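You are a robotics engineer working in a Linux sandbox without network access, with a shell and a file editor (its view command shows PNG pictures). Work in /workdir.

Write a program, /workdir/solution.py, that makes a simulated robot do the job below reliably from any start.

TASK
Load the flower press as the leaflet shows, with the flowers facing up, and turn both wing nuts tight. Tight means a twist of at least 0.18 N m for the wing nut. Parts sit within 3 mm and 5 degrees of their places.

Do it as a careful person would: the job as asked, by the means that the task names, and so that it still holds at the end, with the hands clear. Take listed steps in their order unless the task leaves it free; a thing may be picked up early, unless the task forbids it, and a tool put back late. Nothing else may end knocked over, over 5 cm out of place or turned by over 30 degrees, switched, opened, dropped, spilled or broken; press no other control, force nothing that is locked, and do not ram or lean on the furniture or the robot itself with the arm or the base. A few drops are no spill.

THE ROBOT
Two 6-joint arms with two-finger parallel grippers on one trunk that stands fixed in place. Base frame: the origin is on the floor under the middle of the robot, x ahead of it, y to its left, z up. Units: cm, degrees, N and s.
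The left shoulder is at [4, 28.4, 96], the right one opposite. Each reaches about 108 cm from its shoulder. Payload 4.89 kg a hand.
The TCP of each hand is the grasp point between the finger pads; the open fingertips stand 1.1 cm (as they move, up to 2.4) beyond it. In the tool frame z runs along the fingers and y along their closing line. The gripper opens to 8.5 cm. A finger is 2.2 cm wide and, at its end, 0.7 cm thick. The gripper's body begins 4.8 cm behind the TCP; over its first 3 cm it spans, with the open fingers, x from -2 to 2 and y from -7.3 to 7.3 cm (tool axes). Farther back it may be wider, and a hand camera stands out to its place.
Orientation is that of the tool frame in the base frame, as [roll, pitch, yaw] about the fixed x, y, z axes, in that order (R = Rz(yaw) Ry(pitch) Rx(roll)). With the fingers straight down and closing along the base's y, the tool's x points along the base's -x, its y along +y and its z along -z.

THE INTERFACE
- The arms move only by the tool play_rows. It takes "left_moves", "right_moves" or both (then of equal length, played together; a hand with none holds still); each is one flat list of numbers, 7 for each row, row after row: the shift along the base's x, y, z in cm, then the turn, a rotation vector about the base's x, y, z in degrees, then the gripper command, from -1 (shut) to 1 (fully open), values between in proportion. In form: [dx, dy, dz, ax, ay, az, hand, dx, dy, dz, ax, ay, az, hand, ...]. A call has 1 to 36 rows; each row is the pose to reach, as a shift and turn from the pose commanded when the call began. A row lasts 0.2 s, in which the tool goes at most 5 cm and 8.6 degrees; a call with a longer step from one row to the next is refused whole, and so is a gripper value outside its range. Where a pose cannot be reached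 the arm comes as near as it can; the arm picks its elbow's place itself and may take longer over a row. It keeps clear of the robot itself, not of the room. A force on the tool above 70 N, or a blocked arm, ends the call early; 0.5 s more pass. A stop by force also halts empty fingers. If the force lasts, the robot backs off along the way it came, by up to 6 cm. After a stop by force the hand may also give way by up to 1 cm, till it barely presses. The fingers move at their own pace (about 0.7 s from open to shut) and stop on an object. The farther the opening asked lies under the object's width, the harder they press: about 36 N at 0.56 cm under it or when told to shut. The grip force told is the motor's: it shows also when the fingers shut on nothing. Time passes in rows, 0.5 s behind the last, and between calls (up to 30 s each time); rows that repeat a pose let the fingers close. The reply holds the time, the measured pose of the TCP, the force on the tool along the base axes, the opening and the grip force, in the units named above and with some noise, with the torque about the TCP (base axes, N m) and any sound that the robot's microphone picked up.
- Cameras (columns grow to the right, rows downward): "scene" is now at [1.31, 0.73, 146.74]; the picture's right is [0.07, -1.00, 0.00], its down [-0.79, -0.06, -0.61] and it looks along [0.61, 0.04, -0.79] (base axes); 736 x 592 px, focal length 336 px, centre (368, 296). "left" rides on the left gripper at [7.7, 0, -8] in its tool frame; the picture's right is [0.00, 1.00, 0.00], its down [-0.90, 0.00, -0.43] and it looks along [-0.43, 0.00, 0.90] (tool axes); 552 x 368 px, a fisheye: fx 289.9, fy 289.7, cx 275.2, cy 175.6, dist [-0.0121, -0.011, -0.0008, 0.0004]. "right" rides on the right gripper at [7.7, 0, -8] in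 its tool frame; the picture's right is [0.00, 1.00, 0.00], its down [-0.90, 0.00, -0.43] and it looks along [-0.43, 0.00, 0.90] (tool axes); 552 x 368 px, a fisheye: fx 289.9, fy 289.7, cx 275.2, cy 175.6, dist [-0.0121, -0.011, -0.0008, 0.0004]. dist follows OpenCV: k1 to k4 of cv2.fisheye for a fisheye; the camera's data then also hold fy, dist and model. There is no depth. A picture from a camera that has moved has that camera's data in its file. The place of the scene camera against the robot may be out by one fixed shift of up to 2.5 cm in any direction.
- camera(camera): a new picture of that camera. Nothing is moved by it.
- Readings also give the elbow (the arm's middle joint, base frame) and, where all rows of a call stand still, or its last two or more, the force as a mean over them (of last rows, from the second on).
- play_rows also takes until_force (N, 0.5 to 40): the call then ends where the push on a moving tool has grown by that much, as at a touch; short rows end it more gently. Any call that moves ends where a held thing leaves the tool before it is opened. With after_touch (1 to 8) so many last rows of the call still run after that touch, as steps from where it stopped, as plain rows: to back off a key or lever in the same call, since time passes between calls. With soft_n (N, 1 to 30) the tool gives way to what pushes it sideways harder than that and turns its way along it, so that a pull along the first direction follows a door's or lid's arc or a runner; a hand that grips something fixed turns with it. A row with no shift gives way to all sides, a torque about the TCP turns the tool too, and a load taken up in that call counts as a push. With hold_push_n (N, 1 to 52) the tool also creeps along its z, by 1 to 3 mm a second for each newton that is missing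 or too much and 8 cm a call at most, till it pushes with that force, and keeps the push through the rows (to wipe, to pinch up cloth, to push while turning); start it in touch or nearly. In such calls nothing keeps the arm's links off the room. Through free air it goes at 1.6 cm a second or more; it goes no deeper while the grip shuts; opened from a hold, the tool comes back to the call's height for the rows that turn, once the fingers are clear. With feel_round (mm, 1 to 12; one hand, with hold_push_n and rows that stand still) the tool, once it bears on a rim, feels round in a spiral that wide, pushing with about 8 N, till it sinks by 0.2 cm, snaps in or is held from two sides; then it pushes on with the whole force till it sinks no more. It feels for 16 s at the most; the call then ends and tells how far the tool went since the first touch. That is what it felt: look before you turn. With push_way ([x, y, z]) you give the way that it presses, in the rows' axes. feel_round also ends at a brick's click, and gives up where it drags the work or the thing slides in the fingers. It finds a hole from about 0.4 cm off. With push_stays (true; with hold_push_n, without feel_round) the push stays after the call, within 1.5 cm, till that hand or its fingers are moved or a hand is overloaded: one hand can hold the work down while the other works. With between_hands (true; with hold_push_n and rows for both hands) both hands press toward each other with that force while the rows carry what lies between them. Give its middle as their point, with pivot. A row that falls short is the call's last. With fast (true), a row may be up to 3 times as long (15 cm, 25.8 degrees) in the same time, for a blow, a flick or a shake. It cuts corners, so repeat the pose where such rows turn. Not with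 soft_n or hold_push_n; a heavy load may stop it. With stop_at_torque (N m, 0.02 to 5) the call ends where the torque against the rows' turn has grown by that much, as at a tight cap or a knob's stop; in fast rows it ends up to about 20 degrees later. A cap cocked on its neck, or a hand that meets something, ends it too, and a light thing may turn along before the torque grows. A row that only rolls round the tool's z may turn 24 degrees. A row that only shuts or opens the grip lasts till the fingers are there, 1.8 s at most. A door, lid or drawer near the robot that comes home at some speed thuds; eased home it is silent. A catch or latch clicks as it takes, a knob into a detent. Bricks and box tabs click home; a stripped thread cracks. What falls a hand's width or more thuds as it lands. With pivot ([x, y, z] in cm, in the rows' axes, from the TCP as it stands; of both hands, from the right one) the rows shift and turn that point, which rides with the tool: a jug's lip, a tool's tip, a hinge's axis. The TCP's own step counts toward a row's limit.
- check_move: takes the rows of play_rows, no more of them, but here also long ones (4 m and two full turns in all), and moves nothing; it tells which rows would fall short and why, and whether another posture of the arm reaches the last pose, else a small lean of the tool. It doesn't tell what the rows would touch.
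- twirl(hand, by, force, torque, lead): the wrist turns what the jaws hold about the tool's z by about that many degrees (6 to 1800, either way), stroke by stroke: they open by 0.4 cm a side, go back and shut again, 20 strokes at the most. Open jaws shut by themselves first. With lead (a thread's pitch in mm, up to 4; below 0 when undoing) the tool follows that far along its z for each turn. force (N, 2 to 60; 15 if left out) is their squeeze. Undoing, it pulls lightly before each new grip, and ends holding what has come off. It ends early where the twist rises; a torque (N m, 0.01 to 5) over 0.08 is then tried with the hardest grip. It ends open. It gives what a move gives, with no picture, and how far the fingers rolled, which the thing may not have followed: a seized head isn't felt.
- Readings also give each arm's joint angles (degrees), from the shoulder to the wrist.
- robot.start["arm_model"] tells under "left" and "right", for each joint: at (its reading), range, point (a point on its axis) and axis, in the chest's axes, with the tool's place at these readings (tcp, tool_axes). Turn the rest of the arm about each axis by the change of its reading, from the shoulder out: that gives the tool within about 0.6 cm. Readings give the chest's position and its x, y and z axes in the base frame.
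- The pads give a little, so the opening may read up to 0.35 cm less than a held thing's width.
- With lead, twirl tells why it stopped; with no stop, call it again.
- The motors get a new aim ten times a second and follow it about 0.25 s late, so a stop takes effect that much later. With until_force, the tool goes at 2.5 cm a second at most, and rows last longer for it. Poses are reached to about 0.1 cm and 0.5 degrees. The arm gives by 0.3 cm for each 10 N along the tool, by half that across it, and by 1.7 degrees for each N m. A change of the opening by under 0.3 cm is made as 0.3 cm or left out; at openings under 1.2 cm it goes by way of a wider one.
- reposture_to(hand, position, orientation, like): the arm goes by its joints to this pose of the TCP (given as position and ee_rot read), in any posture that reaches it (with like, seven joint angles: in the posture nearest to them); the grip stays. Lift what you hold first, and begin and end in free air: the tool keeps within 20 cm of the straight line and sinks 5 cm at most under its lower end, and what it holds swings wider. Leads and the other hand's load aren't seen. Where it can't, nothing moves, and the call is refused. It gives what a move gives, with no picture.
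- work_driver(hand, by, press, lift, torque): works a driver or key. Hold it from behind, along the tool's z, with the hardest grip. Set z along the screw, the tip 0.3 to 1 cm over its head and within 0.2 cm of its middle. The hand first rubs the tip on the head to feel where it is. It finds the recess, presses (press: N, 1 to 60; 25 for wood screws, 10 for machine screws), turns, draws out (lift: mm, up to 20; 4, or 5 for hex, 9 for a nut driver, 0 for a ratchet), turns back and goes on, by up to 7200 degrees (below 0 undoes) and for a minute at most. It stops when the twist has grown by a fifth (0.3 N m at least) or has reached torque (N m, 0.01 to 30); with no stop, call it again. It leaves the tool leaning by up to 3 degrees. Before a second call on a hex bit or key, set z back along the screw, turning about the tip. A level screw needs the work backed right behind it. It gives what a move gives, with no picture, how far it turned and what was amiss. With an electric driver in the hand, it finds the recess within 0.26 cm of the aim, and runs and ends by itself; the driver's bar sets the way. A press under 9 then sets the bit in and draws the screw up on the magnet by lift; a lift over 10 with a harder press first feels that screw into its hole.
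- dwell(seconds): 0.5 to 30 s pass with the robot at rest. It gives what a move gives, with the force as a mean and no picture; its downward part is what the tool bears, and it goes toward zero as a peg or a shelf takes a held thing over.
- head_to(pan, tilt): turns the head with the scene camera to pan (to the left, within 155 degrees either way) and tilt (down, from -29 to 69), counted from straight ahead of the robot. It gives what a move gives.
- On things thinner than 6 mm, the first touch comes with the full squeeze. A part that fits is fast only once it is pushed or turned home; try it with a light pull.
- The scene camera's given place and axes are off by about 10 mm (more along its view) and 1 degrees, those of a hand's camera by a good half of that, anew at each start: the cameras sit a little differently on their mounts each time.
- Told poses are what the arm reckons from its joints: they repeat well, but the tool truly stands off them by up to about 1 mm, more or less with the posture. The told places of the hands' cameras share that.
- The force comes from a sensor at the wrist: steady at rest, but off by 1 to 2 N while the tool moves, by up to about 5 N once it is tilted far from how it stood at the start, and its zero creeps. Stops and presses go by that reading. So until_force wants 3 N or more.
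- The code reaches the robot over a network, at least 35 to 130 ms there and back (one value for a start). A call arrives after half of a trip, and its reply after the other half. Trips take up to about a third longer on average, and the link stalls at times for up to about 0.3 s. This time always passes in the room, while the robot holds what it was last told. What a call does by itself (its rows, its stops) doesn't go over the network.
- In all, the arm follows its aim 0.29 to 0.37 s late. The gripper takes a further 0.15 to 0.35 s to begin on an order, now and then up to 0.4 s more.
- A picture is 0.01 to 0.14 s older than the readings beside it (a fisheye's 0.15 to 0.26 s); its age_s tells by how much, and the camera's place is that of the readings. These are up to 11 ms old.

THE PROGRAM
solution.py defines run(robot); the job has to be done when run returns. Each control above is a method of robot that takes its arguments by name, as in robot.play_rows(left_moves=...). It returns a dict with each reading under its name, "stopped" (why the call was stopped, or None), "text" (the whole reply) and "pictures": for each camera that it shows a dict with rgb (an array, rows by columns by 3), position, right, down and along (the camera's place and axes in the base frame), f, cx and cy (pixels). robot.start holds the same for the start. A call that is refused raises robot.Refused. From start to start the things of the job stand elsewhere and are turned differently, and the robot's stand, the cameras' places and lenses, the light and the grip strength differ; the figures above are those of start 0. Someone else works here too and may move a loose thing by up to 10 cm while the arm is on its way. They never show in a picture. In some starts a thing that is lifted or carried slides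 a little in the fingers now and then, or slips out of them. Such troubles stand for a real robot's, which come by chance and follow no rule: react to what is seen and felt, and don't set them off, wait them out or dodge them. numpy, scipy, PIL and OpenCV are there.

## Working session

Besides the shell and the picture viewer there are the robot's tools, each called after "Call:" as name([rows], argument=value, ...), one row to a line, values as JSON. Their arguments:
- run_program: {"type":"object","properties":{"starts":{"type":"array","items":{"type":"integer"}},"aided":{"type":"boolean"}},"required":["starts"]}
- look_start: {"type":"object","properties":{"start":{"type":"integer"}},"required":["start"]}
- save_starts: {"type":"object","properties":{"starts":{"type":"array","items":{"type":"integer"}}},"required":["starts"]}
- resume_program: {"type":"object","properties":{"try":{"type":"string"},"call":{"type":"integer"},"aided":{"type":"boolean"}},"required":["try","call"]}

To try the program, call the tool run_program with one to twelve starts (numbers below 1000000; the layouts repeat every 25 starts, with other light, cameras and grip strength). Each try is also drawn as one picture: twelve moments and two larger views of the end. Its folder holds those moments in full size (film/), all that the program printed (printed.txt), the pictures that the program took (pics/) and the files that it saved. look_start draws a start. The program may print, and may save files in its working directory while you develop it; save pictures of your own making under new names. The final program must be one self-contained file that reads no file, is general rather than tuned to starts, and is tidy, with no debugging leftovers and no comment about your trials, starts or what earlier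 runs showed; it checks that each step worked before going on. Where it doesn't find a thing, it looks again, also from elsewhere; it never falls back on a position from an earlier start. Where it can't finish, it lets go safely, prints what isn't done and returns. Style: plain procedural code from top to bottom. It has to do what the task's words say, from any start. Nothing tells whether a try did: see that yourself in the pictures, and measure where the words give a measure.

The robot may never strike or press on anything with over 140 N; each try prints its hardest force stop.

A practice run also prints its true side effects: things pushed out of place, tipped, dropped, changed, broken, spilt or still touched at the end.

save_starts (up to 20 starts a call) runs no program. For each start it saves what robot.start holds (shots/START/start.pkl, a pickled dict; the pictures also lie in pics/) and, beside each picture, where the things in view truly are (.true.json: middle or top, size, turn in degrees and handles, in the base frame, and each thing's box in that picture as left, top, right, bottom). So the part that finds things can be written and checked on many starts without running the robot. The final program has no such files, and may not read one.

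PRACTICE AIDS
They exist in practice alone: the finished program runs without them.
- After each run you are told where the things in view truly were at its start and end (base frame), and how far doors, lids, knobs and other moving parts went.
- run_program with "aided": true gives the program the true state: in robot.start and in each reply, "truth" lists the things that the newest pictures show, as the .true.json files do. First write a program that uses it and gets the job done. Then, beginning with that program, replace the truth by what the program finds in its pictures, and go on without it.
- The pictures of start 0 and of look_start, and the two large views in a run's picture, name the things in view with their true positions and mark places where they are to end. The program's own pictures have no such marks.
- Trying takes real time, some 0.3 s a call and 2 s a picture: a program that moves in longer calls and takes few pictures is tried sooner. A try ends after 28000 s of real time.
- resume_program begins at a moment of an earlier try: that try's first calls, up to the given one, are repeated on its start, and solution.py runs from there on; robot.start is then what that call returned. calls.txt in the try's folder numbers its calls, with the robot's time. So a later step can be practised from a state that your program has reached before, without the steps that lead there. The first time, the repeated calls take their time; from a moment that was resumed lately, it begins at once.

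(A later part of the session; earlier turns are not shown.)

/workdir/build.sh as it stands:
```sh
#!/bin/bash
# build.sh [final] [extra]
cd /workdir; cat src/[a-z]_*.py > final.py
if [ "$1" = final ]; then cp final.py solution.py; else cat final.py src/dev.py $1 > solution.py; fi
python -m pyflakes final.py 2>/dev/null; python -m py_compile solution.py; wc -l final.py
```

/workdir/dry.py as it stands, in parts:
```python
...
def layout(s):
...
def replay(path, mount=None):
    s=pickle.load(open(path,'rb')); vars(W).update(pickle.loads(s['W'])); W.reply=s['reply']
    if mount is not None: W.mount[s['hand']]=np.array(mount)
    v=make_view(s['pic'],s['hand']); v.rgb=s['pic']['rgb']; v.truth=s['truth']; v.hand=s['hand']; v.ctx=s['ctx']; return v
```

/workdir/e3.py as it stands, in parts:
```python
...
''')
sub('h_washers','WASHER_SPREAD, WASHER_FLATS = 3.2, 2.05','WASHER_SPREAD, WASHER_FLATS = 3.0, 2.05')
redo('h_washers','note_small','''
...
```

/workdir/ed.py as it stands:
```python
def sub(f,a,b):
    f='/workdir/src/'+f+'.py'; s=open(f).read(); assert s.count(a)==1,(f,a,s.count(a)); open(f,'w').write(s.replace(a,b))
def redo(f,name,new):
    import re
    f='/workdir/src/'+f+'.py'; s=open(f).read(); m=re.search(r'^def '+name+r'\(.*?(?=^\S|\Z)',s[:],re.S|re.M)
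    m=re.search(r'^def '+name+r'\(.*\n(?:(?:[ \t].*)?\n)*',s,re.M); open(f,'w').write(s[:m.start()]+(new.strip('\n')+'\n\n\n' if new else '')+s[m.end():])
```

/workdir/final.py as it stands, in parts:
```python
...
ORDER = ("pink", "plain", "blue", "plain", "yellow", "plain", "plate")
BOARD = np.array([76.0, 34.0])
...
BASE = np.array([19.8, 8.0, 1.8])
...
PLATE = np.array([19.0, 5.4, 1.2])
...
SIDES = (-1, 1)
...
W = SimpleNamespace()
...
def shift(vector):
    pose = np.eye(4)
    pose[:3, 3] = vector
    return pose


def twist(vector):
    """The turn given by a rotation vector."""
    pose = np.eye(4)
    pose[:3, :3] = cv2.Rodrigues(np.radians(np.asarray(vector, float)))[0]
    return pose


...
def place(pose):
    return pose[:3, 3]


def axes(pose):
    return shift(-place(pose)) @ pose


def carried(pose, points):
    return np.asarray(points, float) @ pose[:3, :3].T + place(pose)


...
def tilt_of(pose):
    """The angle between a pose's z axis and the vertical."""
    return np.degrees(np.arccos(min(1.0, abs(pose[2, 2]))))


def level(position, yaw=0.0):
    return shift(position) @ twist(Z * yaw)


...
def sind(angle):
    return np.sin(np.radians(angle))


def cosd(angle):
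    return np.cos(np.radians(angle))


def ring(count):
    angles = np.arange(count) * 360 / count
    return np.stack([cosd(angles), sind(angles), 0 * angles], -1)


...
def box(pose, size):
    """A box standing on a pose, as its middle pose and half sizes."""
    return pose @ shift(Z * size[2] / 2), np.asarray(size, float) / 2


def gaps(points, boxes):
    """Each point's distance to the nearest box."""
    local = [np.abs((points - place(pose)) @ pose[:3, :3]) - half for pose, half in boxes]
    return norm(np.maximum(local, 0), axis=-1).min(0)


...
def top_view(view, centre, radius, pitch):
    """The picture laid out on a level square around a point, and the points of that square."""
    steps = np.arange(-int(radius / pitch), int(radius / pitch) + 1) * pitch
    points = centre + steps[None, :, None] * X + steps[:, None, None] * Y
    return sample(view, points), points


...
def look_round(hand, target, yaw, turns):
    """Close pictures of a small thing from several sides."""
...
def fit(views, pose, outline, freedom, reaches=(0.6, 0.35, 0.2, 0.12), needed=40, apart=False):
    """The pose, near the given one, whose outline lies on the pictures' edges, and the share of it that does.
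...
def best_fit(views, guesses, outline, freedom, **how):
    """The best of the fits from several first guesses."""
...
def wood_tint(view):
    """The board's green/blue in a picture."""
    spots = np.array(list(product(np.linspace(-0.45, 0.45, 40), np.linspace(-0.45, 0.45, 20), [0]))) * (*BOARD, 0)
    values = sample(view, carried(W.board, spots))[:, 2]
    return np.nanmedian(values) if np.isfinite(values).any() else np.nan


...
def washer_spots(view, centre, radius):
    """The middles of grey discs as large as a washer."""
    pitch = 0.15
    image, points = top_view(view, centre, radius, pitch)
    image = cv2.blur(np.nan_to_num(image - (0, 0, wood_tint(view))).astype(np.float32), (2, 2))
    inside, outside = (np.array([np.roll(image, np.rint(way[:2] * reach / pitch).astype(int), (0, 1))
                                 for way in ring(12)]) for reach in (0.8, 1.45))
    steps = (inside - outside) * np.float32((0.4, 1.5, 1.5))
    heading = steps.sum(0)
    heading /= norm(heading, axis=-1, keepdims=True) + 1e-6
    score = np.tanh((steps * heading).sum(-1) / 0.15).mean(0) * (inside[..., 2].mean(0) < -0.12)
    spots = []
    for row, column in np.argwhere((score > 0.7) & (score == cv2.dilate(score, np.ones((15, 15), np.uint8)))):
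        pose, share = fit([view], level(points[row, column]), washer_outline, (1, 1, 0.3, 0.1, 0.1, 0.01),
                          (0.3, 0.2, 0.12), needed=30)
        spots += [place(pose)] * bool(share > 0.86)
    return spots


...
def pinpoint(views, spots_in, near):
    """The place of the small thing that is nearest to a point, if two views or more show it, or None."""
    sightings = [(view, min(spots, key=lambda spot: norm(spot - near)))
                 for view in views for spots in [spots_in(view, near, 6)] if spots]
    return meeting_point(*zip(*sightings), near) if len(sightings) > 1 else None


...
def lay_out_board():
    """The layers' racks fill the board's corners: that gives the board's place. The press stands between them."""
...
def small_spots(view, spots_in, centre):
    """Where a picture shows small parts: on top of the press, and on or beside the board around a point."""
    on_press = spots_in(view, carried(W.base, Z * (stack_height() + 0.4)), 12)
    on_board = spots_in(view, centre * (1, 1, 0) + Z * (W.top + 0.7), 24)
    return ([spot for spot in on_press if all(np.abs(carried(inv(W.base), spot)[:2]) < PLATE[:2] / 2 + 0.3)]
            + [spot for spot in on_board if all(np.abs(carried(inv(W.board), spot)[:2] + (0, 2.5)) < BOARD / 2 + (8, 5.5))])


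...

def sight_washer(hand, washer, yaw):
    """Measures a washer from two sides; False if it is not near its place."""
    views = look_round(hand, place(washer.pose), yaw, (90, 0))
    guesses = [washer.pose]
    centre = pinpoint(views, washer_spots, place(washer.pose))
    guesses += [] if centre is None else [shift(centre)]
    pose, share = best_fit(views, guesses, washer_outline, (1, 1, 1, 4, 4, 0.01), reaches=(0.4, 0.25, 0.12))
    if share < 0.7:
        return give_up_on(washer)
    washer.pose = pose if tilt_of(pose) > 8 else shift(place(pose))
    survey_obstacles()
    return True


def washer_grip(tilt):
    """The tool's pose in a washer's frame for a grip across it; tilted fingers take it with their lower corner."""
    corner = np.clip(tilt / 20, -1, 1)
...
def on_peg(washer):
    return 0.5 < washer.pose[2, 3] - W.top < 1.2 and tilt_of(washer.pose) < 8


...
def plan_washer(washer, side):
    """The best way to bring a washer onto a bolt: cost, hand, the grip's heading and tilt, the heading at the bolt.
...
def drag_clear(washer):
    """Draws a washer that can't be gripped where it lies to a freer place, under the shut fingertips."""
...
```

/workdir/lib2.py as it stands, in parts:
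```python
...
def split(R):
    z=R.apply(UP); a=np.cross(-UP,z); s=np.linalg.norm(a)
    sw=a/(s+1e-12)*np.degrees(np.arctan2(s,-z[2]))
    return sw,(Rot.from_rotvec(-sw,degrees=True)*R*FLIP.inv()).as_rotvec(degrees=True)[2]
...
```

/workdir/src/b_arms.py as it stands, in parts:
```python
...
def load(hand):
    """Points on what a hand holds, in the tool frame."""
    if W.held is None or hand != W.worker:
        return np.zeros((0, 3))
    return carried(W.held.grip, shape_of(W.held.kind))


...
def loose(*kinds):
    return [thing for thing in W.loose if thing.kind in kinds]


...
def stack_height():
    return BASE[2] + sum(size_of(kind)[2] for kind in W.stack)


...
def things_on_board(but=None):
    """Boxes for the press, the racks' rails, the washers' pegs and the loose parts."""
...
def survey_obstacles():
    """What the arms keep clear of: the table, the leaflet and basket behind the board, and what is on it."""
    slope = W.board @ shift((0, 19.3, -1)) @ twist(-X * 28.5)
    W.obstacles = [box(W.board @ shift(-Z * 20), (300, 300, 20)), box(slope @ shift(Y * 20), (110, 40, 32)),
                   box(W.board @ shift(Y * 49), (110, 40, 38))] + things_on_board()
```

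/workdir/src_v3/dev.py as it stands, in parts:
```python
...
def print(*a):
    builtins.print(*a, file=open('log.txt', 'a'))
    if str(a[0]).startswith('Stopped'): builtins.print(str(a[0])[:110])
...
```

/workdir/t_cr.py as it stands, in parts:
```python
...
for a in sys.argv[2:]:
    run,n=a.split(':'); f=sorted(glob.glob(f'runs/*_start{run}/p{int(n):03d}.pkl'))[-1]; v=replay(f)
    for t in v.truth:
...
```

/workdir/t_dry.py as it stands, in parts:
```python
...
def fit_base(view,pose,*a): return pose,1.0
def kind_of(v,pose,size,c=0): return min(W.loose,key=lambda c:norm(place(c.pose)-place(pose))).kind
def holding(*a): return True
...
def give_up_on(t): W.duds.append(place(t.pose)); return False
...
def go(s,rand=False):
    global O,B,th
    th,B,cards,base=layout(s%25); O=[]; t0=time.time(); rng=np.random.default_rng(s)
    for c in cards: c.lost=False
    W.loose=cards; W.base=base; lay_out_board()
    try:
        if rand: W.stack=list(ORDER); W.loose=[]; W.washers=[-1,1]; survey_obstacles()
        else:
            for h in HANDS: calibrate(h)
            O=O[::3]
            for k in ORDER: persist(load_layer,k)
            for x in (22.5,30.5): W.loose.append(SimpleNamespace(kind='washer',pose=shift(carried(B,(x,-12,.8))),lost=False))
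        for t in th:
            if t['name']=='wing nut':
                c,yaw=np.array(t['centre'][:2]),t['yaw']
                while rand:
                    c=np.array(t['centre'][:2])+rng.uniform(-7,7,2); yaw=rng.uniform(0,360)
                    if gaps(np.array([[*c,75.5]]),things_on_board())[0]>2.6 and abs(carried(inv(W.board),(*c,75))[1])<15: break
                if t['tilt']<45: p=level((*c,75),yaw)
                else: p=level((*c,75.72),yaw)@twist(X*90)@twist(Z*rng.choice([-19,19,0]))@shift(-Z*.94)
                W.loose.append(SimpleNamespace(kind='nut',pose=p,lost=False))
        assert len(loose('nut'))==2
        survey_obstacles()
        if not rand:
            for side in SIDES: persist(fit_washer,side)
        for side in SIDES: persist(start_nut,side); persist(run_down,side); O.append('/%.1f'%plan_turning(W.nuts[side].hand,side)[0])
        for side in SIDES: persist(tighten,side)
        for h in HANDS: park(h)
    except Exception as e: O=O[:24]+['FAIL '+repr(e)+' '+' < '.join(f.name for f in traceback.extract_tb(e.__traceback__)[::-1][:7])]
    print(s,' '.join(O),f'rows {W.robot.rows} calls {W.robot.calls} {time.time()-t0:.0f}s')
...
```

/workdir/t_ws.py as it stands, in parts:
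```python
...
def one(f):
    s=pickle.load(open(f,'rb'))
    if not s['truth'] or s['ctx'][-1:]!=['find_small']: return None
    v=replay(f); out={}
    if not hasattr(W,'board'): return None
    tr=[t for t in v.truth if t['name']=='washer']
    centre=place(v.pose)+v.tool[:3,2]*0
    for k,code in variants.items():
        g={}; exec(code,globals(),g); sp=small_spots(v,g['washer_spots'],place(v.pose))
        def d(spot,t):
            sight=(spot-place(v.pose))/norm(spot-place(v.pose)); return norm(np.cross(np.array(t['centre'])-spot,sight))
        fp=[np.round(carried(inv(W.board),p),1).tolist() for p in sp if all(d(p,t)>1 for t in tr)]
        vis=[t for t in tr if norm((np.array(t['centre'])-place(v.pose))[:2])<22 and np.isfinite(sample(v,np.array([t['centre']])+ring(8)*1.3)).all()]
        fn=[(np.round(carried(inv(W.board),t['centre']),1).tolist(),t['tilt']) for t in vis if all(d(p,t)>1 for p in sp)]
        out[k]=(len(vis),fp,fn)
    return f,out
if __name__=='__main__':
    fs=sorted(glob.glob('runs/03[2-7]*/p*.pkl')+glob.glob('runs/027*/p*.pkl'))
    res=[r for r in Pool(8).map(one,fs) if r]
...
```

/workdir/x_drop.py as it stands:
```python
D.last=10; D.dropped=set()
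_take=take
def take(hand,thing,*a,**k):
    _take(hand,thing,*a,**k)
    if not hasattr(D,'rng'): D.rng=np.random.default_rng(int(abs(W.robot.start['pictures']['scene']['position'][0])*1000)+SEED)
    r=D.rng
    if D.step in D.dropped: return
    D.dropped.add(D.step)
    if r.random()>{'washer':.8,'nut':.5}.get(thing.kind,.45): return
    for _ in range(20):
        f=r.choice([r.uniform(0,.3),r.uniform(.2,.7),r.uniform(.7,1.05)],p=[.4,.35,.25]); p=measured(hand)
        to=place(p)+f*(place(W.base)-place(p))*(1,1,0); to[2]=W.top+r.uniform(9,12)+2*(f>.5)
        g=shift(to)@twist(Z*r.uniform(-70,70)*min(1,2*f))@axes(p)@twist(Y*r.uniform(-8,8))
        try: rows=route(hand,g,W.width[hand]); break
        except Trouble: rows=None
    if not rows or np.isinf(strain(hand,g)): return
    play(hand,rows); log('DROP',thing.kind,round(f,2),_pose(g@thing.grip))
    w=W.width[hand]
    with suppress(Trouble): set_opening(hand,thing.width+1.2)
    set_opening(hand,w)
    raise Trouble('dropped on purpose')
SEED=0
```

View /workdir/m.png

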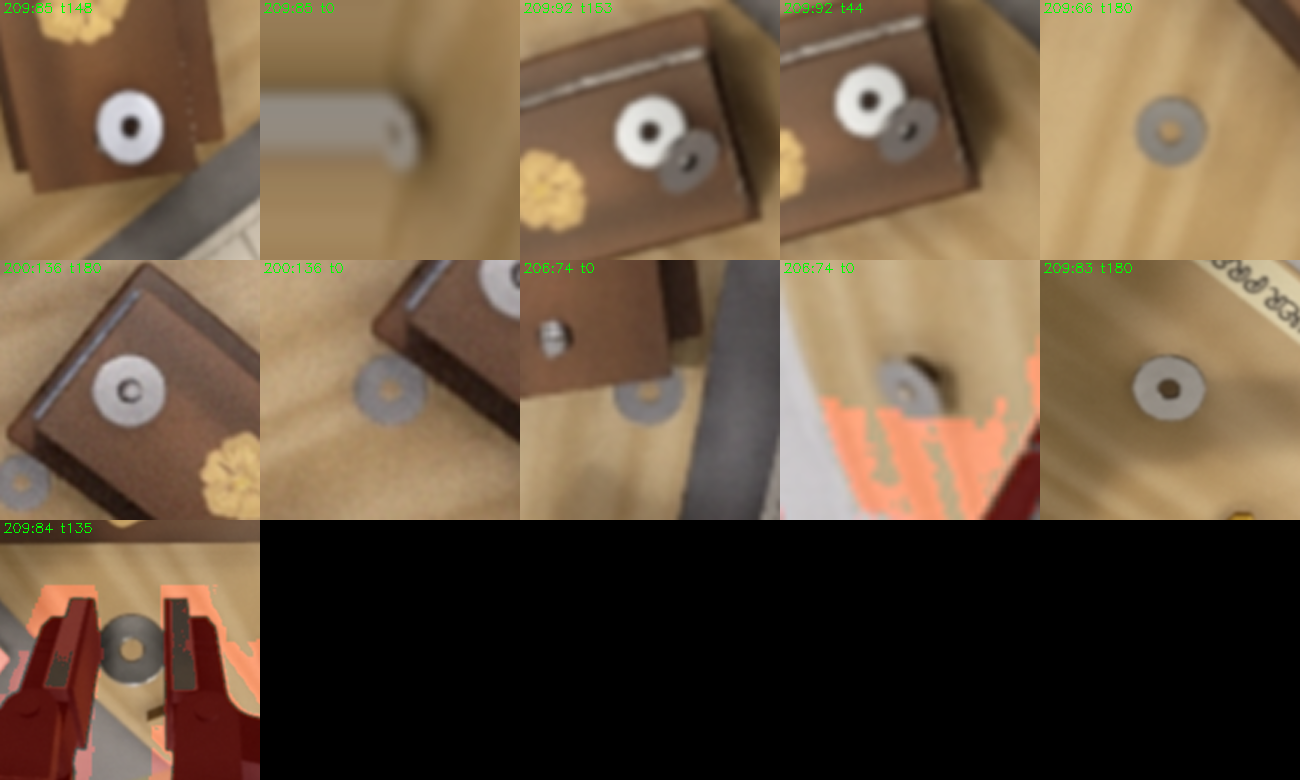

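```bash
cd /workdir; cat > t_ws2.py <<'EOF'
exec(open('dry.py').read())
import glob
for a in sys.argv[1:]:
    run,n=a.split(':'); f=sorted(glob.glob(f'runs/*_start{run}/p{int(n):03d}.pkl'))[-1]; v=replay(f)
    for t in v.truth:
        if t['name']!='washer': continue
        c=np.array(t['centre']); centre=c*(1,1,0)+Z*(W.top+(stack_height()+.4 if c[2]>79 else .7))
        pitch = 0.15
        image, points = top_view(v, centre, 4, pitch)
        image = cv2.blur(np.nan_to_num(image - (0, 0, wood_tint(v))).astype(np.float32), (2, 2))
        inside, outside = (np.array([np.roll(image, np.rint(way[:2] * reach / pitch).astype(int), (0, 1)) for way in ring(12)]) for reach in (0.8, 1.45))
        steps = (inside - outside) * np.float32((0.4, 1.5, 1.5))
        heading = steps.sum(0); heading /= norm(heading, axis=-1, keepdims=True) + 1e-6
        score = np.tanh((steps * heading).sum(-1) / 0.15).mean(0) * (inside[..., 2].mean(0) < -0.12)
        r,cc=np.unravel_index(score.argmax(),score.shape); out=[]
        for fr in (0.1,4,8,20):
            pose, share = fit([v], level(points[r, cc]), washer_outline, (1, 1, 0.3, fr, fr, 0.01),(0.3, 0.2, 0.12), needed=30); out.append((round(share,2),round(tilt_of(pose))))
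        print(a,t['tilt'],round(float(score.max()),2),(points[r,cc]-c).round(1),out)
EOF
python t_ws2.py 209:85 209:92 209:66 200:136 200:96 206:74 209:83
```

```text
209:85 148 1.0 [ 0.   0.  -0.3] [(np.float64(0.81), 0), (np.float64(0.88), 2), (np.float64(0.85), 7), (np.float64(1.0), 32)]
209:85 0 0.98 [ 0.1 -0.1 -0.3] [(0.0, 0), (0.0, 0), (0.0, 0), (0.0, 0)]
209:92 153 0.98 [ 0.2  0.1 -0.3] [(np.float64(0.79), 0), (np.float64(0.79), 1), (np.float64(0.79), 3), (np.float64(0.88), 26)]
209:92 44 0.98 [ 0.   1.6 -0.5] [(np.float64(0.79), 0), (np.float64(0.79), 1), (np.float64(0.79), 2), (np.float64(0.88), 32)]
209:66 180 0.99 [0.  0.3 0.5] [(np.float64(0.85), 0), (np.float64(0.85), 1), (np.float64(0.85), 5), (np.float64(0.94), 12)]
200:136 180 1.0 [0.2 0.  0.2] [(np.float64(1.0), 0), (np.float64(1.0), 0), (np.float64(1.0), 2), (np.float64(1.0), 8)]
200:136 0 0.99 [-0.2  0.1  0.5] [(np.float64(0.88), 0), (np.float64(0.9), 1), (np.float64(0.85), 4), (np.float64(0.88), 14)]
200:96 180 1.0 [0.2 0.  0.2] [(np.float64(1.0), 0), (np.float64(1.0), 0), (np.float64(1.0), 2), (np.float64(1.0), 7)]
200:96 0 0.99 [-0.2  0.1  0.5] [(np.float64(0.9), 0), (np.float64(0.88), 0), (np.float64(0.85), 1), (np.float64(0.88), 7)]
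206:74 0 0.88 [0.  0.  0.5] [(np.float64(0.73), 0), (np.float64(0.75), 1), (np.float64(0.73), 13), (np.float64(0.77), 32)]
206:74 0 0.92 [ 0.2 -0.1 -0.2] [(0.0, 0), (0.0, 0), (0.0, 0), (0.0, 0)]
209:83 180 1.0 [-0.1 -0.1  0.5] [(np.float64(1.0), 0), (np.float64(1.0), 5), (np.float64(1.0), 7), (np.float64(1.0), 8)]
```

```bash
cd /workdir; cat > t_ws3.py <<'EOF'
exec(open('dry.py').read())
import glob
from multiprocessing import Pool
def cands(view, centre, radius):
    pitch = 0.15
    image, points = top_view(view, centre, radius, pitch)
    image = cv2.blur(np.nan_to_num(image - (0, 0, wood_tint(view))).astype(np.float32), (2, 2))
    inside, outside = (np.array([np.roll(image, np.rint(way[:2] * reach / pitch).astype(int), (0, 1)) for way in ring(12)]) for reach in (0.8, 1.45))
    steps = (inside - outside) * np.float32((0.4, 1.5, 1.5))
    heading = steps.sum(0); heading /= norm(heading, axis=-1, keepdims=True) + 1e-6
    score = np.tanh((steps * heading).sum(-1) / 0.15).mean(0) * (inside[..., 2].mean(0) < -0.12)
    out=[]
    for row, column in np.argwhere((score > 0.7) & (score == cv2.dilate(score, np.ones((15, 15), np.uint8)))):
        pose, share = fit([view], level(points[row, column]), washer_outline, (1, 1, 0.6, 15, 15, 0.01),(0.3, 0.2, 0.12), needed=30)
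        out.append(place(pose)); S[tuple(place(pose))]=(float(score[row,column]),float(share),tilt_of(pose))
    return out
S={}
def one(f):
    s=pickle.load(open(f,'rb'))
    if not s['truth'] or s['ctx'][-1:]!=['find_small']: return []
    v=replay(f); tr=[t for t in v.truth if t['name']=='washer']
    def d(spot,t):
        sight=(spot-place(v.pose))/norm(spot-place(v.pose)); return norm(np.cross(np.array(t['centre'])-spot,sight))
    return [(f[5:],any(d(p,t)<1 for t in tr),*S[tuple(p)],np.round(carried(inv(W.board),p),1).tolist()) for p in small_spots(v,cands,place(v.pose))]
if __name__=='__main__':
    fs=sorted(glob.glob('runs/03[2-7]*/p*.pkl')+glob.glob('runs/027*/p*.pkl'))
    res=sum(Pool(2).map(one,fs),[]); pickle.dump(res,open('ws3.pkl','wb'))
    T=np.array([r[2:4] for r in res if r[1]]); F=np.array([r[2:4] for r in res if not r[1]]); print(len(T),len(F))
    for a in (.7,.8,.85,.9,.95):
        print(a,[(b,int(((T[:,0]>a)&(T[:,1]>b)).sum()),int(((F[:,0]>a)&(F[:,1]>b)).sum())) for b in (.6,.7,.75,.8,.86,.9)])
    for r in res:
        if not r[1] and r[2]>.82 and r[3]>.68: print(r)
EOF
time python t_ws3.py 2>&1 | cut -c1-200 | head -60
```

```text
342 861
0.7 [(0.6, 279, 520), (0.7, 265, 213), (0.75, 256, 72), (0.8, 237, 34), (0.86, 212, 4), (0.9, 201, 2)]
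0.8 [(0.6, 258, 191), (0.7, 252, 70), (0.75, 246, 25), (0.8, 230, 9), (0.86, 206, 0), (0.9, 199, 0)]
0.85 [(0.6, 254, 113), (0.7, 248, 36), (0.75, 242, 13), (0.8, 226, 4), (0.86, 202, 0), (0.9, 195, 0)]
0.9 [(0.6, 251, 51), (0.7, 245, 15), (0.75, 239, 5), (0.8, 223, 2), (0.86, 202, 0), (0.9, 195, 0)]
0.95 [(0.6, 238, 11), (0.7, 233, 4), (0.75, 227, 1), (0.8, 213, 1), (0.86, 196, 0), (0.9, 192, 0)]
('027_start1/p121.pkl', False, 0.8613463044166565, 0.7291666666666666, np.float64(16.698405338584145), [4.6, -21.9, 0.7])
('027_start1/p128.pkl', False, 0.8353233337402344, 0.7291666666666666, np.float64(9.958846742284562), [-4.4, -2.2, 0.6])
('027_start1/p136.pkl', False, 0.8558000922203064, 0.75, np.float64(15.645052671005109), [7.4, -23.2, 0.8])
('027_start18/p057.pkl', False, 0.8278946876525879, 0.7083333333333334, np.float64(5.852481916700914), [-5.1, 3.9, 0.9])
('032_start100/p053.pkl', False, 0.8343313336372375, 0.7083333333333334, np.float64(24.907030548633095), [10.5, -21.8, 0.7])
('032_start102/p050.pkl', False, 0.8694780468940735, 0.7916666666666666, np.float64(15.215116385970001), [0.9, -22.0, 0.6])
('032_start103/p050.pkl', False, 0.8841909766197205, 0.7083333333333334, np.float64(12.735039834482873), [-1.6, -21.8, 0.8])
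('032_start110/p053.pkl', False, 0.9951281547546387, 0.8125, np.float64(17.370800866761787), [28.3, -21.7, 0.7])
('037_start200/p070.pkl', False, 0.8250904083251953, 0.7083333333333334, np.float64(13.881734499857163), [17.6, -21.7, 0.8])
('037_start200/p087.pkl', False, 0.8879082798957825, 0.7083333333333334, np.float64(28.58258903962138), [1.6, -21.7, 0.7])
('037_start200/p088.pkl', False, 0.8244950771331787, 0.8125, np.float64(16.02960863083199), [-19.7, -21.5, 0.6])
('037_start200/p091.pkl', False, 0.9412898421287537, 0.7291666666666666, np.float64(12.456450575498419), [-6.5, 12.9, 0.9])
('037_start200/p097.pkl', False, 0.8710684180259705, 0.8125, np.float64(16.994960274988898), [2.0, -22.2, 0.7])
('037_start200/p097.pkl', False, 0.959235429763794, 0.6875, np.float64(2.876522190774134), [3.6, -1.0, 0.9])
('037_start200/p101.pkl', False, 0.8552742004394531, 0.7027027027027027, np.float64(9.441888238179605), [-5.3, 10.9, 0.7])
('037_start200/p107.pkl', False, 0.8670161366462708, 0.7708333333333334, np.float64(18.685445331931778), [1.6, -21.8, 0.7])
('037_start200/p108.pkl', False, 0.8297778964042664, 0.8125, np.float64(23.87338246182402), [-18.2, -21.5, 0.8])
('037_start200/p108.pkl', False, 0.8339690566062927, 0.6875, np.float64(40.738144139957875), [-7.5, 13.6, 0.8])
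('037_start200/p110.pkl', False, 0.8402882218360901, 0.6875, np.float64(13.302138832966055), [35.0, 17.3, 0.6])
('037_start200/p111.pkl', False, 0.8280052542686462, 0.7142857142857143, np.float64(9.234405438912116), [-5.3, 11.0, 0.7])
('037_start200/p111.pkl', False, 0.9218347668647766, 0.7708333333333334, np.float64(9.82031939344257), [-6.3, 12.9, 0.8])
('037_start200/p117.pkl', False, 0.9520068168640137, 0.7083333333333334, np.float64(3.298416182395331), [3.5, -0.8, 0.6])
('037_start200/p120.pkl', False, 0.8464719653129578, 0.75, np.float64(20.779730934231367), [35.1, 17.1, 0.7])
('037_start200/p121.pkl', False, 0.8584596514701843, 0.7777777777777778, np.float64(8.49830197612999), [-5.3, 11.1, 0.7])
('037_start200/p121.pkl', False, 0.9127026200294495, 0.75, np.float64(10.867100705596828), [-6.3, 13.0, 0.7])
('037_start200/p127.pkl', False, 0.8463137745857239, 0.8541666666666666, np.float64(31.814890470492987), [1.6, -21.6, 0.7])
('037_start200/p127.pkl', False, 0.9453539252281189, 0.8125, np.float64(26.527750923708492), [3.5, -0.7, 0.8])
('037_start200/p128.pkl', False, 0.8450056910514832, 0.7291666666666666, np.float64(40.757325222968696), [-7.4, 13.6, 0.7])
('037_start200/p131.pkl', False, 0.933655321598053, 0.6875, np.float64(10.973594561841402), [-6.4, 12.9, 0.7])
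('037_start200/p137.pkl', False, 0.8382497429847717, 0.7291666666666666, np.float64(4.936307463708349), [-6.2, -24.8, 1.0])
('037_start200/p137.pkl', False, 0.9637382626533508, 0.6875, np.float64(3.98930450311959), [3.6, -0.8, 0.7])
('037_start200/p137.pkl', False, 0.9318409562110901, 0.7291666666666666, np.float64(22.803751640357966), [2.0, -1.5, 0.8])
('037_start200/p140.pkl', False, 0.8436706066131592, 0.8333333333333334, np.float64(15.120888318097872), [35.0, 17.3, 0.6])
('037_start200/p151.pkl', False, 0.8585960865020752, 0.7368421052631579, np.float64(8.24961895623451), [-5.3, 11.1, 0.7])
('037_start200/p151.pkl', False, 0.9064049124717712, 0.7291666666666666, np.float64(8.773091255365237), [-6.3, 12.9, 0.8])
('037_start200/p152.pkl', False, 0.9216985106468201, 0.7291666666666666, np.float64(5.4868932412553795), [42.0, -23.1, 0.9])
('037_start200/p161.pkl', False, 0.9444642066955566, 0.6875, np.float64(9.801868206264306), [-6.4, 12.9, 0.8])
('037_start200/p167.pkl', False, 0.8633254170417786, 0.8333333333333334, np.float64(30.187969463843718), [1.8, -22.0, 0.9])
('037_start200/p167.pkl', False, 0.936743974685669, 0.6875, np.float64(4.03579353266353), [3.6, -0.9, 0.8])
('037_start200/p168.pkl', False, 0.8537346720695496, 0.7916666666666666, np.float64(5.409316873661981), [-20.9, -21.2, 0.7])
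('037_start200/p172.pkl', False, 0.8350505232810974, 0.7083333333333334, np.float64(9.617689159773692), [43.3, -16.6, 0.8])
('037_start200/p172.pkl', False, 0.9706573486328125, 0.75, np.float64(9.86616175065475), [3.8, -0.9, 0.7])
('037_start200/p172.pkl', False, 0.9572082161903381, 0.6875, np.float64(9.793788250364726), [2.3, -1.6, 0.6])
('037_start200/p175.pkl', False, 0.8448571562767029, 0.7083333333333334, np.float64(8.617634625263875), [35.0, 17.3, 0.7])
('037_start206/p059.pkl', False, 0.892509937286377, 0.6875, np.float64(3.5830245758057777), [43.8, -12.8, 0.8])
('037_start206/p087.pkl', False, 0.8455002903938293, 0.7708333333333334, np.float64(7.328466882092071), [9.8, 11.3, 0.8])
('037_start206/p092.pkl', False, 0.8228244185447693, 0.6875, np.float64(7.720891846326088), [42.3, -23.8, 0.6])
('037_start206/p101.pkl', False, 0.8238741755485535, 0.75, np.float64(23.707973073665286), [29.7, -21.7, 0.7])
('037_start206/p111.pkl', False, 0.9547123908996582, 0.6875, np.float64(25.911792008489716), [33.0, -21.6, 0.7])
('037_start206/p111.pkl', False, 0.8601104617118835, 0.7083333333333334, np.float64(7.021392080340031), [9.9, 11.1, 1.0])
('037_start206/p116.pkl', False, 0.8229751586914062, 0.75, np.float64(2.7847564531941913), [41.9, -22.8, 0.9])
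('037_start206/p121.pkl', False, 0.837120532989502, 0.7083333333333334, np.float64(2.2162756809845003), [30.7, -23.4, 0.9])
('037_start206/p131.pkl', False, 0.9397649765014648, 0.6875, np.float64(28.558297104183755), [33.1, -21.6, 0.7])
('037_start206/p136.pkl', False, 0.8446348309516907, 0.7916666666666666, np.float64(4.810998234672233), [41.9, -22.8, 0.9])
real	0m26.347s
user	0m46.956s
sys	0m3.481s
```

```bash
cd /workdir; python - <<'EOF'
from ed import *
sub('d_small','''(score > 0.7) & (score''','''(score > 0.85) & (score''')
sub('d_small','''(1, 1, 0.3, 0.1, 0.1, 0.01),
                          (0.3, 0.2, 0.12), needed=30)
        spots += [place(pose)] * bool(share > 0.86)''','''(1, 1, 0.6, 15, 15, 0.01),
                          (0.3, 0.2, 0.12), needed=30)
        spots += [place(pose)] * bool(score[row, column] + share > 1.73)''')
sub('h_washers','''all(np.abs(carried(inv(W.board), spot)[:2] + (0, 2.5)) < BOARD / 2 + (8, 5.5))''','''all(np.abs(carried(inv(W.board), spot)[:2]) < BOARD / 2 + (8, 3.5))''')
EOF
./build.sh; cat > t_sw.py <<'EOF'
exec(open('dry.py').read())
import glob
from multiprocessing import Pool
def one(pair):
    s=[pickle.load(open(f,'rb')) for f in pair]
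    if not all(x['truth'] and x['ctx'][-1:]==['sight_washer'] for x in s): return None
    v0=replay(pair[0]); a=[place(w.pose) for w in loose('washer')]; v=replay(pair[1])
    if norm(place(v.pose)-place(v0.pose))<2 or v.hand!=v0.hand: return None
    tr=[t for t in v.truth if t['name']=='washer']
    if not tr: return None
    aim=place(v.pose)+14*carried(axes(v.tool),(-sind(27),0,cosd(27)))
    t=min(tr,key=lambda t:norm(np.array(t['centre'])-aim)); c=np.array(t['centre'])
    if not any(norm(np.array(u['centre'])-c)<.15 for u in v0.truth): return None
    tt=min(t['tilt'],180-t['tilt']); out=[]
    centre=pinpoint([v0,v],washer_spots,c+(.3,.2,-.2))
    for fr in (4,10,20):
        g=[shift(c+(.3,.2,-.2))]+([] if centre is None else [shift(centre)])
        pose,share=best_fit([v0,v],g,washer_outline,(1,1,1,fr,fr,.01),reaches=(.4,.25,.12))
        out.append((round(tilt_of(pose)),round(float(share),2),round(float(norm(carried(pose,Z*.1)-c)),2)))
    return pair[1][5:],tt,centre is not None,out
if __name__=='__main__':
    pairs=[]
    for d in sorted(glob.glob('runs/03[2-7]*')+glob.glob('runs/027*')):
        fs=sorted(glob.glob(d+'/p*.pkl')); pairs+=list(zip(fs,fs[1:]))
    res=[r for r in Pool(2).map(one,pairs) if r]; print(len(res))
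    flat=np.array([r[3] for r in res if r[1]<3]); print('flat',len(flat),'tilt mean',flat[:,:,0].mean(0),'max',flat[:,:,0].max(0),'>8',(flat[:,:,0]>8).sum(0),'share<.7',(flat[:,:,1]<.7).sum(0),'err',np.median(flat[:,:,2],0))
    for r in res:
        if r[1]>=3 or max(o[0] for o in r[3])>8 or min(o[1] for o in r[3])<.75: print(r)
EOF
time python t_sw.py | cut -c1-170 | head -70
```

```text
1889 final.py
152
flat 143 tilt mean [2.42657343 3.26573427 3.42657343] max [5. 8. 8.] >8 [0 0 0] share<.7 [4 4 4] err [0.1 0.1 0.1]
('027_start1/p141.pkl', 0, True, [(4, 0.73, 0.41), (6, 0.72, 0.41), (6, 0.72, 0.41)])
('032_start106/p065.pkl', 33, True, [(11, 0.68, 0.07), (34, 0.95, 0.06), (34, 0.95, 0.06)])
('032_start106/p067.pkl', 33, False, [(6, 0.41, 0.19), (19, 0.53, 0.14), (29, 0.8, 0.06)])
('032_start106/p068.pkl', 32, False, [(3, 0.35, 0.26), (24, 0.52, 0.16), (29, 0.73, 0.1)])
('032_start106/p069.pkl', 32, False, [(3, 0.35, 0.24), (23, 0.53, 0.17), (30, 0.76, 0.11)])
('032_start106/p070.pkl', 32, False, [(3, 0.41, 0.25), (10, 0.42, 0.21), (16, 0.51, 0.17)])
('032_start106/p071.pkl', 32, False, [(3, 0.49, 0.28), (14, 0.49, 0.22), (19, 0.59, 0.17)])
('032_start106/p072.pkl', 32, True, [(25, 0.94, 0.08), (31, 0.99, 0.08), (31, 0.99, 0.08)])
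('032_start106/p073.pkl', 32, False, [(1, 0.42, 0.26), (4, 0.44, 0.25), (5, 0.45, 0.25)])
('037_start200/p170.pkl', 0, False, [(0, 0.0, 0.37), (0, 0.0, 0.37), (0, 0.0, 0.37)])
('037_start206/p109.pkl', 0, False, [(5, 0.75, 0.09), (6, 0.74, 0.07), (6, 0.74, 0.07)])
('037_start206/p119.pkl', 0, False, [(2, 0.51, 0.09), (1, 0.51, 0.11), (3, 0.52, 0.1)])
('037_start206/p129.pkl', 0, False, [(2, 0.47, 0.12), (4, 0.48, 0.16), (5, 0.49, 0.16)])
('037_start206/p169.pkl', 0, False, [(4, 0.6, 0.14), (6, 0.56, 0.14), (7, 0.55, 0.17)])
('037_start206/p189.pkl', 0, False, [(5, 0.75, 0.06), (6, 0.74, 0.05), (6, 0.75, 0.05)])
('037_start209/p091.pkl', 44, False, [(7, 0.35, 0.51), (21, 0.5, 0.44), (24, 0.58, 0.44)])
real	0m15.714s
user	0m28.352s
sys	0m2.100s
```

```bash
cd /workdir; python - <<'EOF'
from ed import *
redo('h_washers','sight_washer','''
def sight_washer(hand, washer, yaw):
    """Measures a washer from two sides, however it leans; False if it is not near its place."""
    views = look_round(hand, place(washer.pose), yaw, (90, 0))
    centre = pinpoint(views, washer_spots, place(washer.pose))
    guesses = [washer.pose] + ([] if centre is None else [shift(centre)])
    guesses += [shift(place(guesses[-1]) + Z * 0.3) @ twist(28 * way) for way in ring(6)]
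    for view in views:
        view.covers = [box(W.base, BASE - 0.2), box(W.base, (*PLATE[:2], stack_height() - 0.4))]
    pose, share = best_fit(views, guesses, washer_outline, (1, 1, 1, 20, 20, 0.01), reaches=(0.4, 0.25, 0.12))
    if share < 0.7:
        return give_up_on(washer)
    washer.pose = pose if tilt_of(pose) > 11 else shift(carried(pose, Z * 0.1) - Z * 0.1)
    survey_obstacles()
    return True
''')
sub('h_washers',"shift(carried(pose, Z * 0.1) - Z * 0.1)","shift(place(pose))")
sub('h_washers',"and tilt_of(washer.pose) < 8","and tilt_of(washer.pose) < 1")
EOF
./build.sh
sed -i 's/^def kind_of(v,pose,size,c=0)/def base_in(v,c,r): return TB[0]\nTB=[None]\ndef kind_of(v,pose,size,c=0)/; s/W.loose=cards; W.base=base; lay_out_board()/W.loose=cards; TB[0]=base; lay_out_board()/; s/kind=.nut.,pose=p,lost=False/kind="nut",pose=p,lost=False,hand=None/' t_dry.py
cat >> t_dry.py <<'EOF'
EOF
cat > t_dw.py <<'EOF'
"""plan_washer costs for washers on pegs and at random flat places"""
import sys; A=sys.argv[1:]; sys.argv=sys.argv[:1]
exec(open('t_dry.py').read())
for s in map(int,A):
    th,B,cards,base=layout(s); O=[]; W.loose=cards; TB[0]=base
    for c in cards: c.lost=False
    lay_out_board(); W.stack=list(ORDER); W.loose=[]; rng=np.random.default_rng(s); out=[]
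    for x in (22.5,30.5):
        w=SimpleNamespace(kind='washer',pose=shift(carried(B,(x,-12,.8))),lost=False); W.loose=[w]; survey_obstacles()
        out.append([round(float(plan_washer(w,side)[0]),1) for side in SIDES])
    W.pegs=[carried(B,(x,-12,0)) for x in (22.5,30.5)]; cs=[]; nod=0
    for i in range(14):
        W.loose=[]
        while True:
            c=carried(B,(rng.uniform(8,36),rng.uniform(-16,-2),0)) if i%2 else carried(W.base,(rng.uniform(-13,13),rng.uniform(-7,7),0))
            if gaps(c[None]+Z*.1,things_on_board())[0]>1.1: break
        w=SimpleNamespace(kind='washer',pose=shift(c),lost=False); W.loose=[w]; survey_obstacles(); k=plan_washer(w,1)[0]; m=f"{k:.0f}"
        for _ in range(3):
            if k<=12: break
            def move(hand,goal,width=None,step=4.0,_m=globals().get('_mv') or move,**o):
                _m(hand,goal,width,step,**{a:b for a,b in o.items() if a!='hold_push_n'}); return 'until_force' in o
            try: drag_clear(w); survey_obstacles(); k=plan_washer(w,1)[0]; m+=f">{k:.0f}"
            except Trouble as e: m+='!'; break
        cs.append(m)
    print(s,out,' '.join(cs))
EOF
(python t_dw.py 0 1 2 3 4 5 6 7 8 9 10 11 12 > o1.txt 2>&1 &  python t_dw.py 13 14 15 16 17 18 19 20 21 22 23 24 > o2.txt 2>&1; wait); cat o1.txt o2.txt | cut -c1-200
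```

```text
1891 final.py
0 [[0.3, 0.3], [0.4, 0.4]] 1 0 inf>1 0 1 0 3 0 0 0 inf>1 0 inf>1 0
1 [[0.3, 0.3], [0.5, 0.5]] 3 0 1 1 1 1 5 1 inf>0 0 2 0 6 1
2 [[0.3, 0.8], [0.5, 1.0]] inf! 1 1 1 inf>inf>3 1 2 1 inf>1 1 1 1 1 1
3 [[0.3, 0.3], [0.5, 0.5]] 4 0 2 0 4 0 6 0 3 0 4 1 1 0
4 [[0.3, 0.3], [0.4, 0.4]] inf>1 0 1 1 inf>3 0 inf>3 0 inf>1 0 6 1 2 0
5 [[0.2, 0.2], [0.3, 0.3]] inf>0 0 2 0 inf>3 0 2 0 inf>3 0 0 0 1 0
6 [[0.3, 0.3], [0.5, 0.5]] 7 0 inf>0 0 1 0 inf>0 0 5 0 inf>4 1 5 1
7 [[0.3, 0.3], [0.4, 0.4]] inf>3 0 1 1 1 0 1 0 inf>3 0 0 1 0 1
8 [[0.5, 0.3], [1.0, 0.5]] 5 0 4 0 1 0 1 1 1 0 inf>0 0 2 0
9 [[0.3, 0.3], [0.3, 0.3]] inf>1 0 2 0 5 0 3 0 0 0 3 0 3 2
10 [[0.4, 0.4], [0.5, 0.5]] 1 0 inf>3 0 5 0 5 0 5 0 inf>0 0 3 1
11 [[0.3, 0.3], [0.3, 0.3]] 1 0 2 0 1 0 1 0 1 0 1 0 1 0
12 [[0.3, 0.3], [0.4, 0.4]] 6 0 inf>0 0 inf>3 0 6 5 0 0 0 0 6 0
13 [[0.5, 0.5], [0.6, 1.0]] 5 1 2 0 inf>0 1 1 1 3 1 4 1 inf>4 3
14 [[0.8, 0.8], [0.8, 0.8]] 8 1 2 1 3 1 2 3 2 1 inf>inf>inf>inf 1 1 1
15 [[0.3, 0.3], [0.5, 0.4]] 1 0 2 2 inf>0 0 4 0 1 2 inf! 0 6 1
16 [[0.4, 0.4], [0.4, 0.4]] 1 0 4 1 inf>5 1 inf! 0 0 0 2 0 0 0
17 [[0.4, 0.4], [0.4, 0.4]] 2 0 5 0 1 0 2 0 5 0 4 0 1 0
18 [[0.4, 0.4], [0.4, 0.4]] inf>3 1 inf>3 1 5 1 4 1 inf>3 6 5 1 3 1
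19 [[0.4, 0.4], [0.4, 0.4]] 4 0 inf>0 0 inf>2 0 2 0 inf>0 0 3 0 0 0
20 [[0.3, 0.3], [0.5, 0.4]] inf>0 0 2 0 0 0 inf>0 0 0 0 inf>0 0 1 1
21 [[0.3, 0.4], [0.5, 0.5]] inf>0 0 inf>0 1 3 0 6 1 0 1 1 0 2 1
22 [[0.5, 0.4], [1.0, 0.5]] 7 0 1 0 inf>0 1 inf! 1 3 0 0 1 7 1
23 [[0.3, 0.3], [0.3, 0.3]] 2 1 inf>1 1 1 3 1 1 6 1 inf>3 1 1 1
24 [[0.3, 0.3], [0.5, 0.5]] 1 1 0 2 4 0 4 1 inf>3 0 1 1 2 1
```

```bash
cd /workdir; sed -i 's/^D.last=10; /D.last=99; /; s/get(thing.kind,.45)/get(thing.kind,.15)/; s/^SEED=0/SEED=1/' x_drop.py; ./build.sh x_drop.py
```

```text
1891 final.py
```

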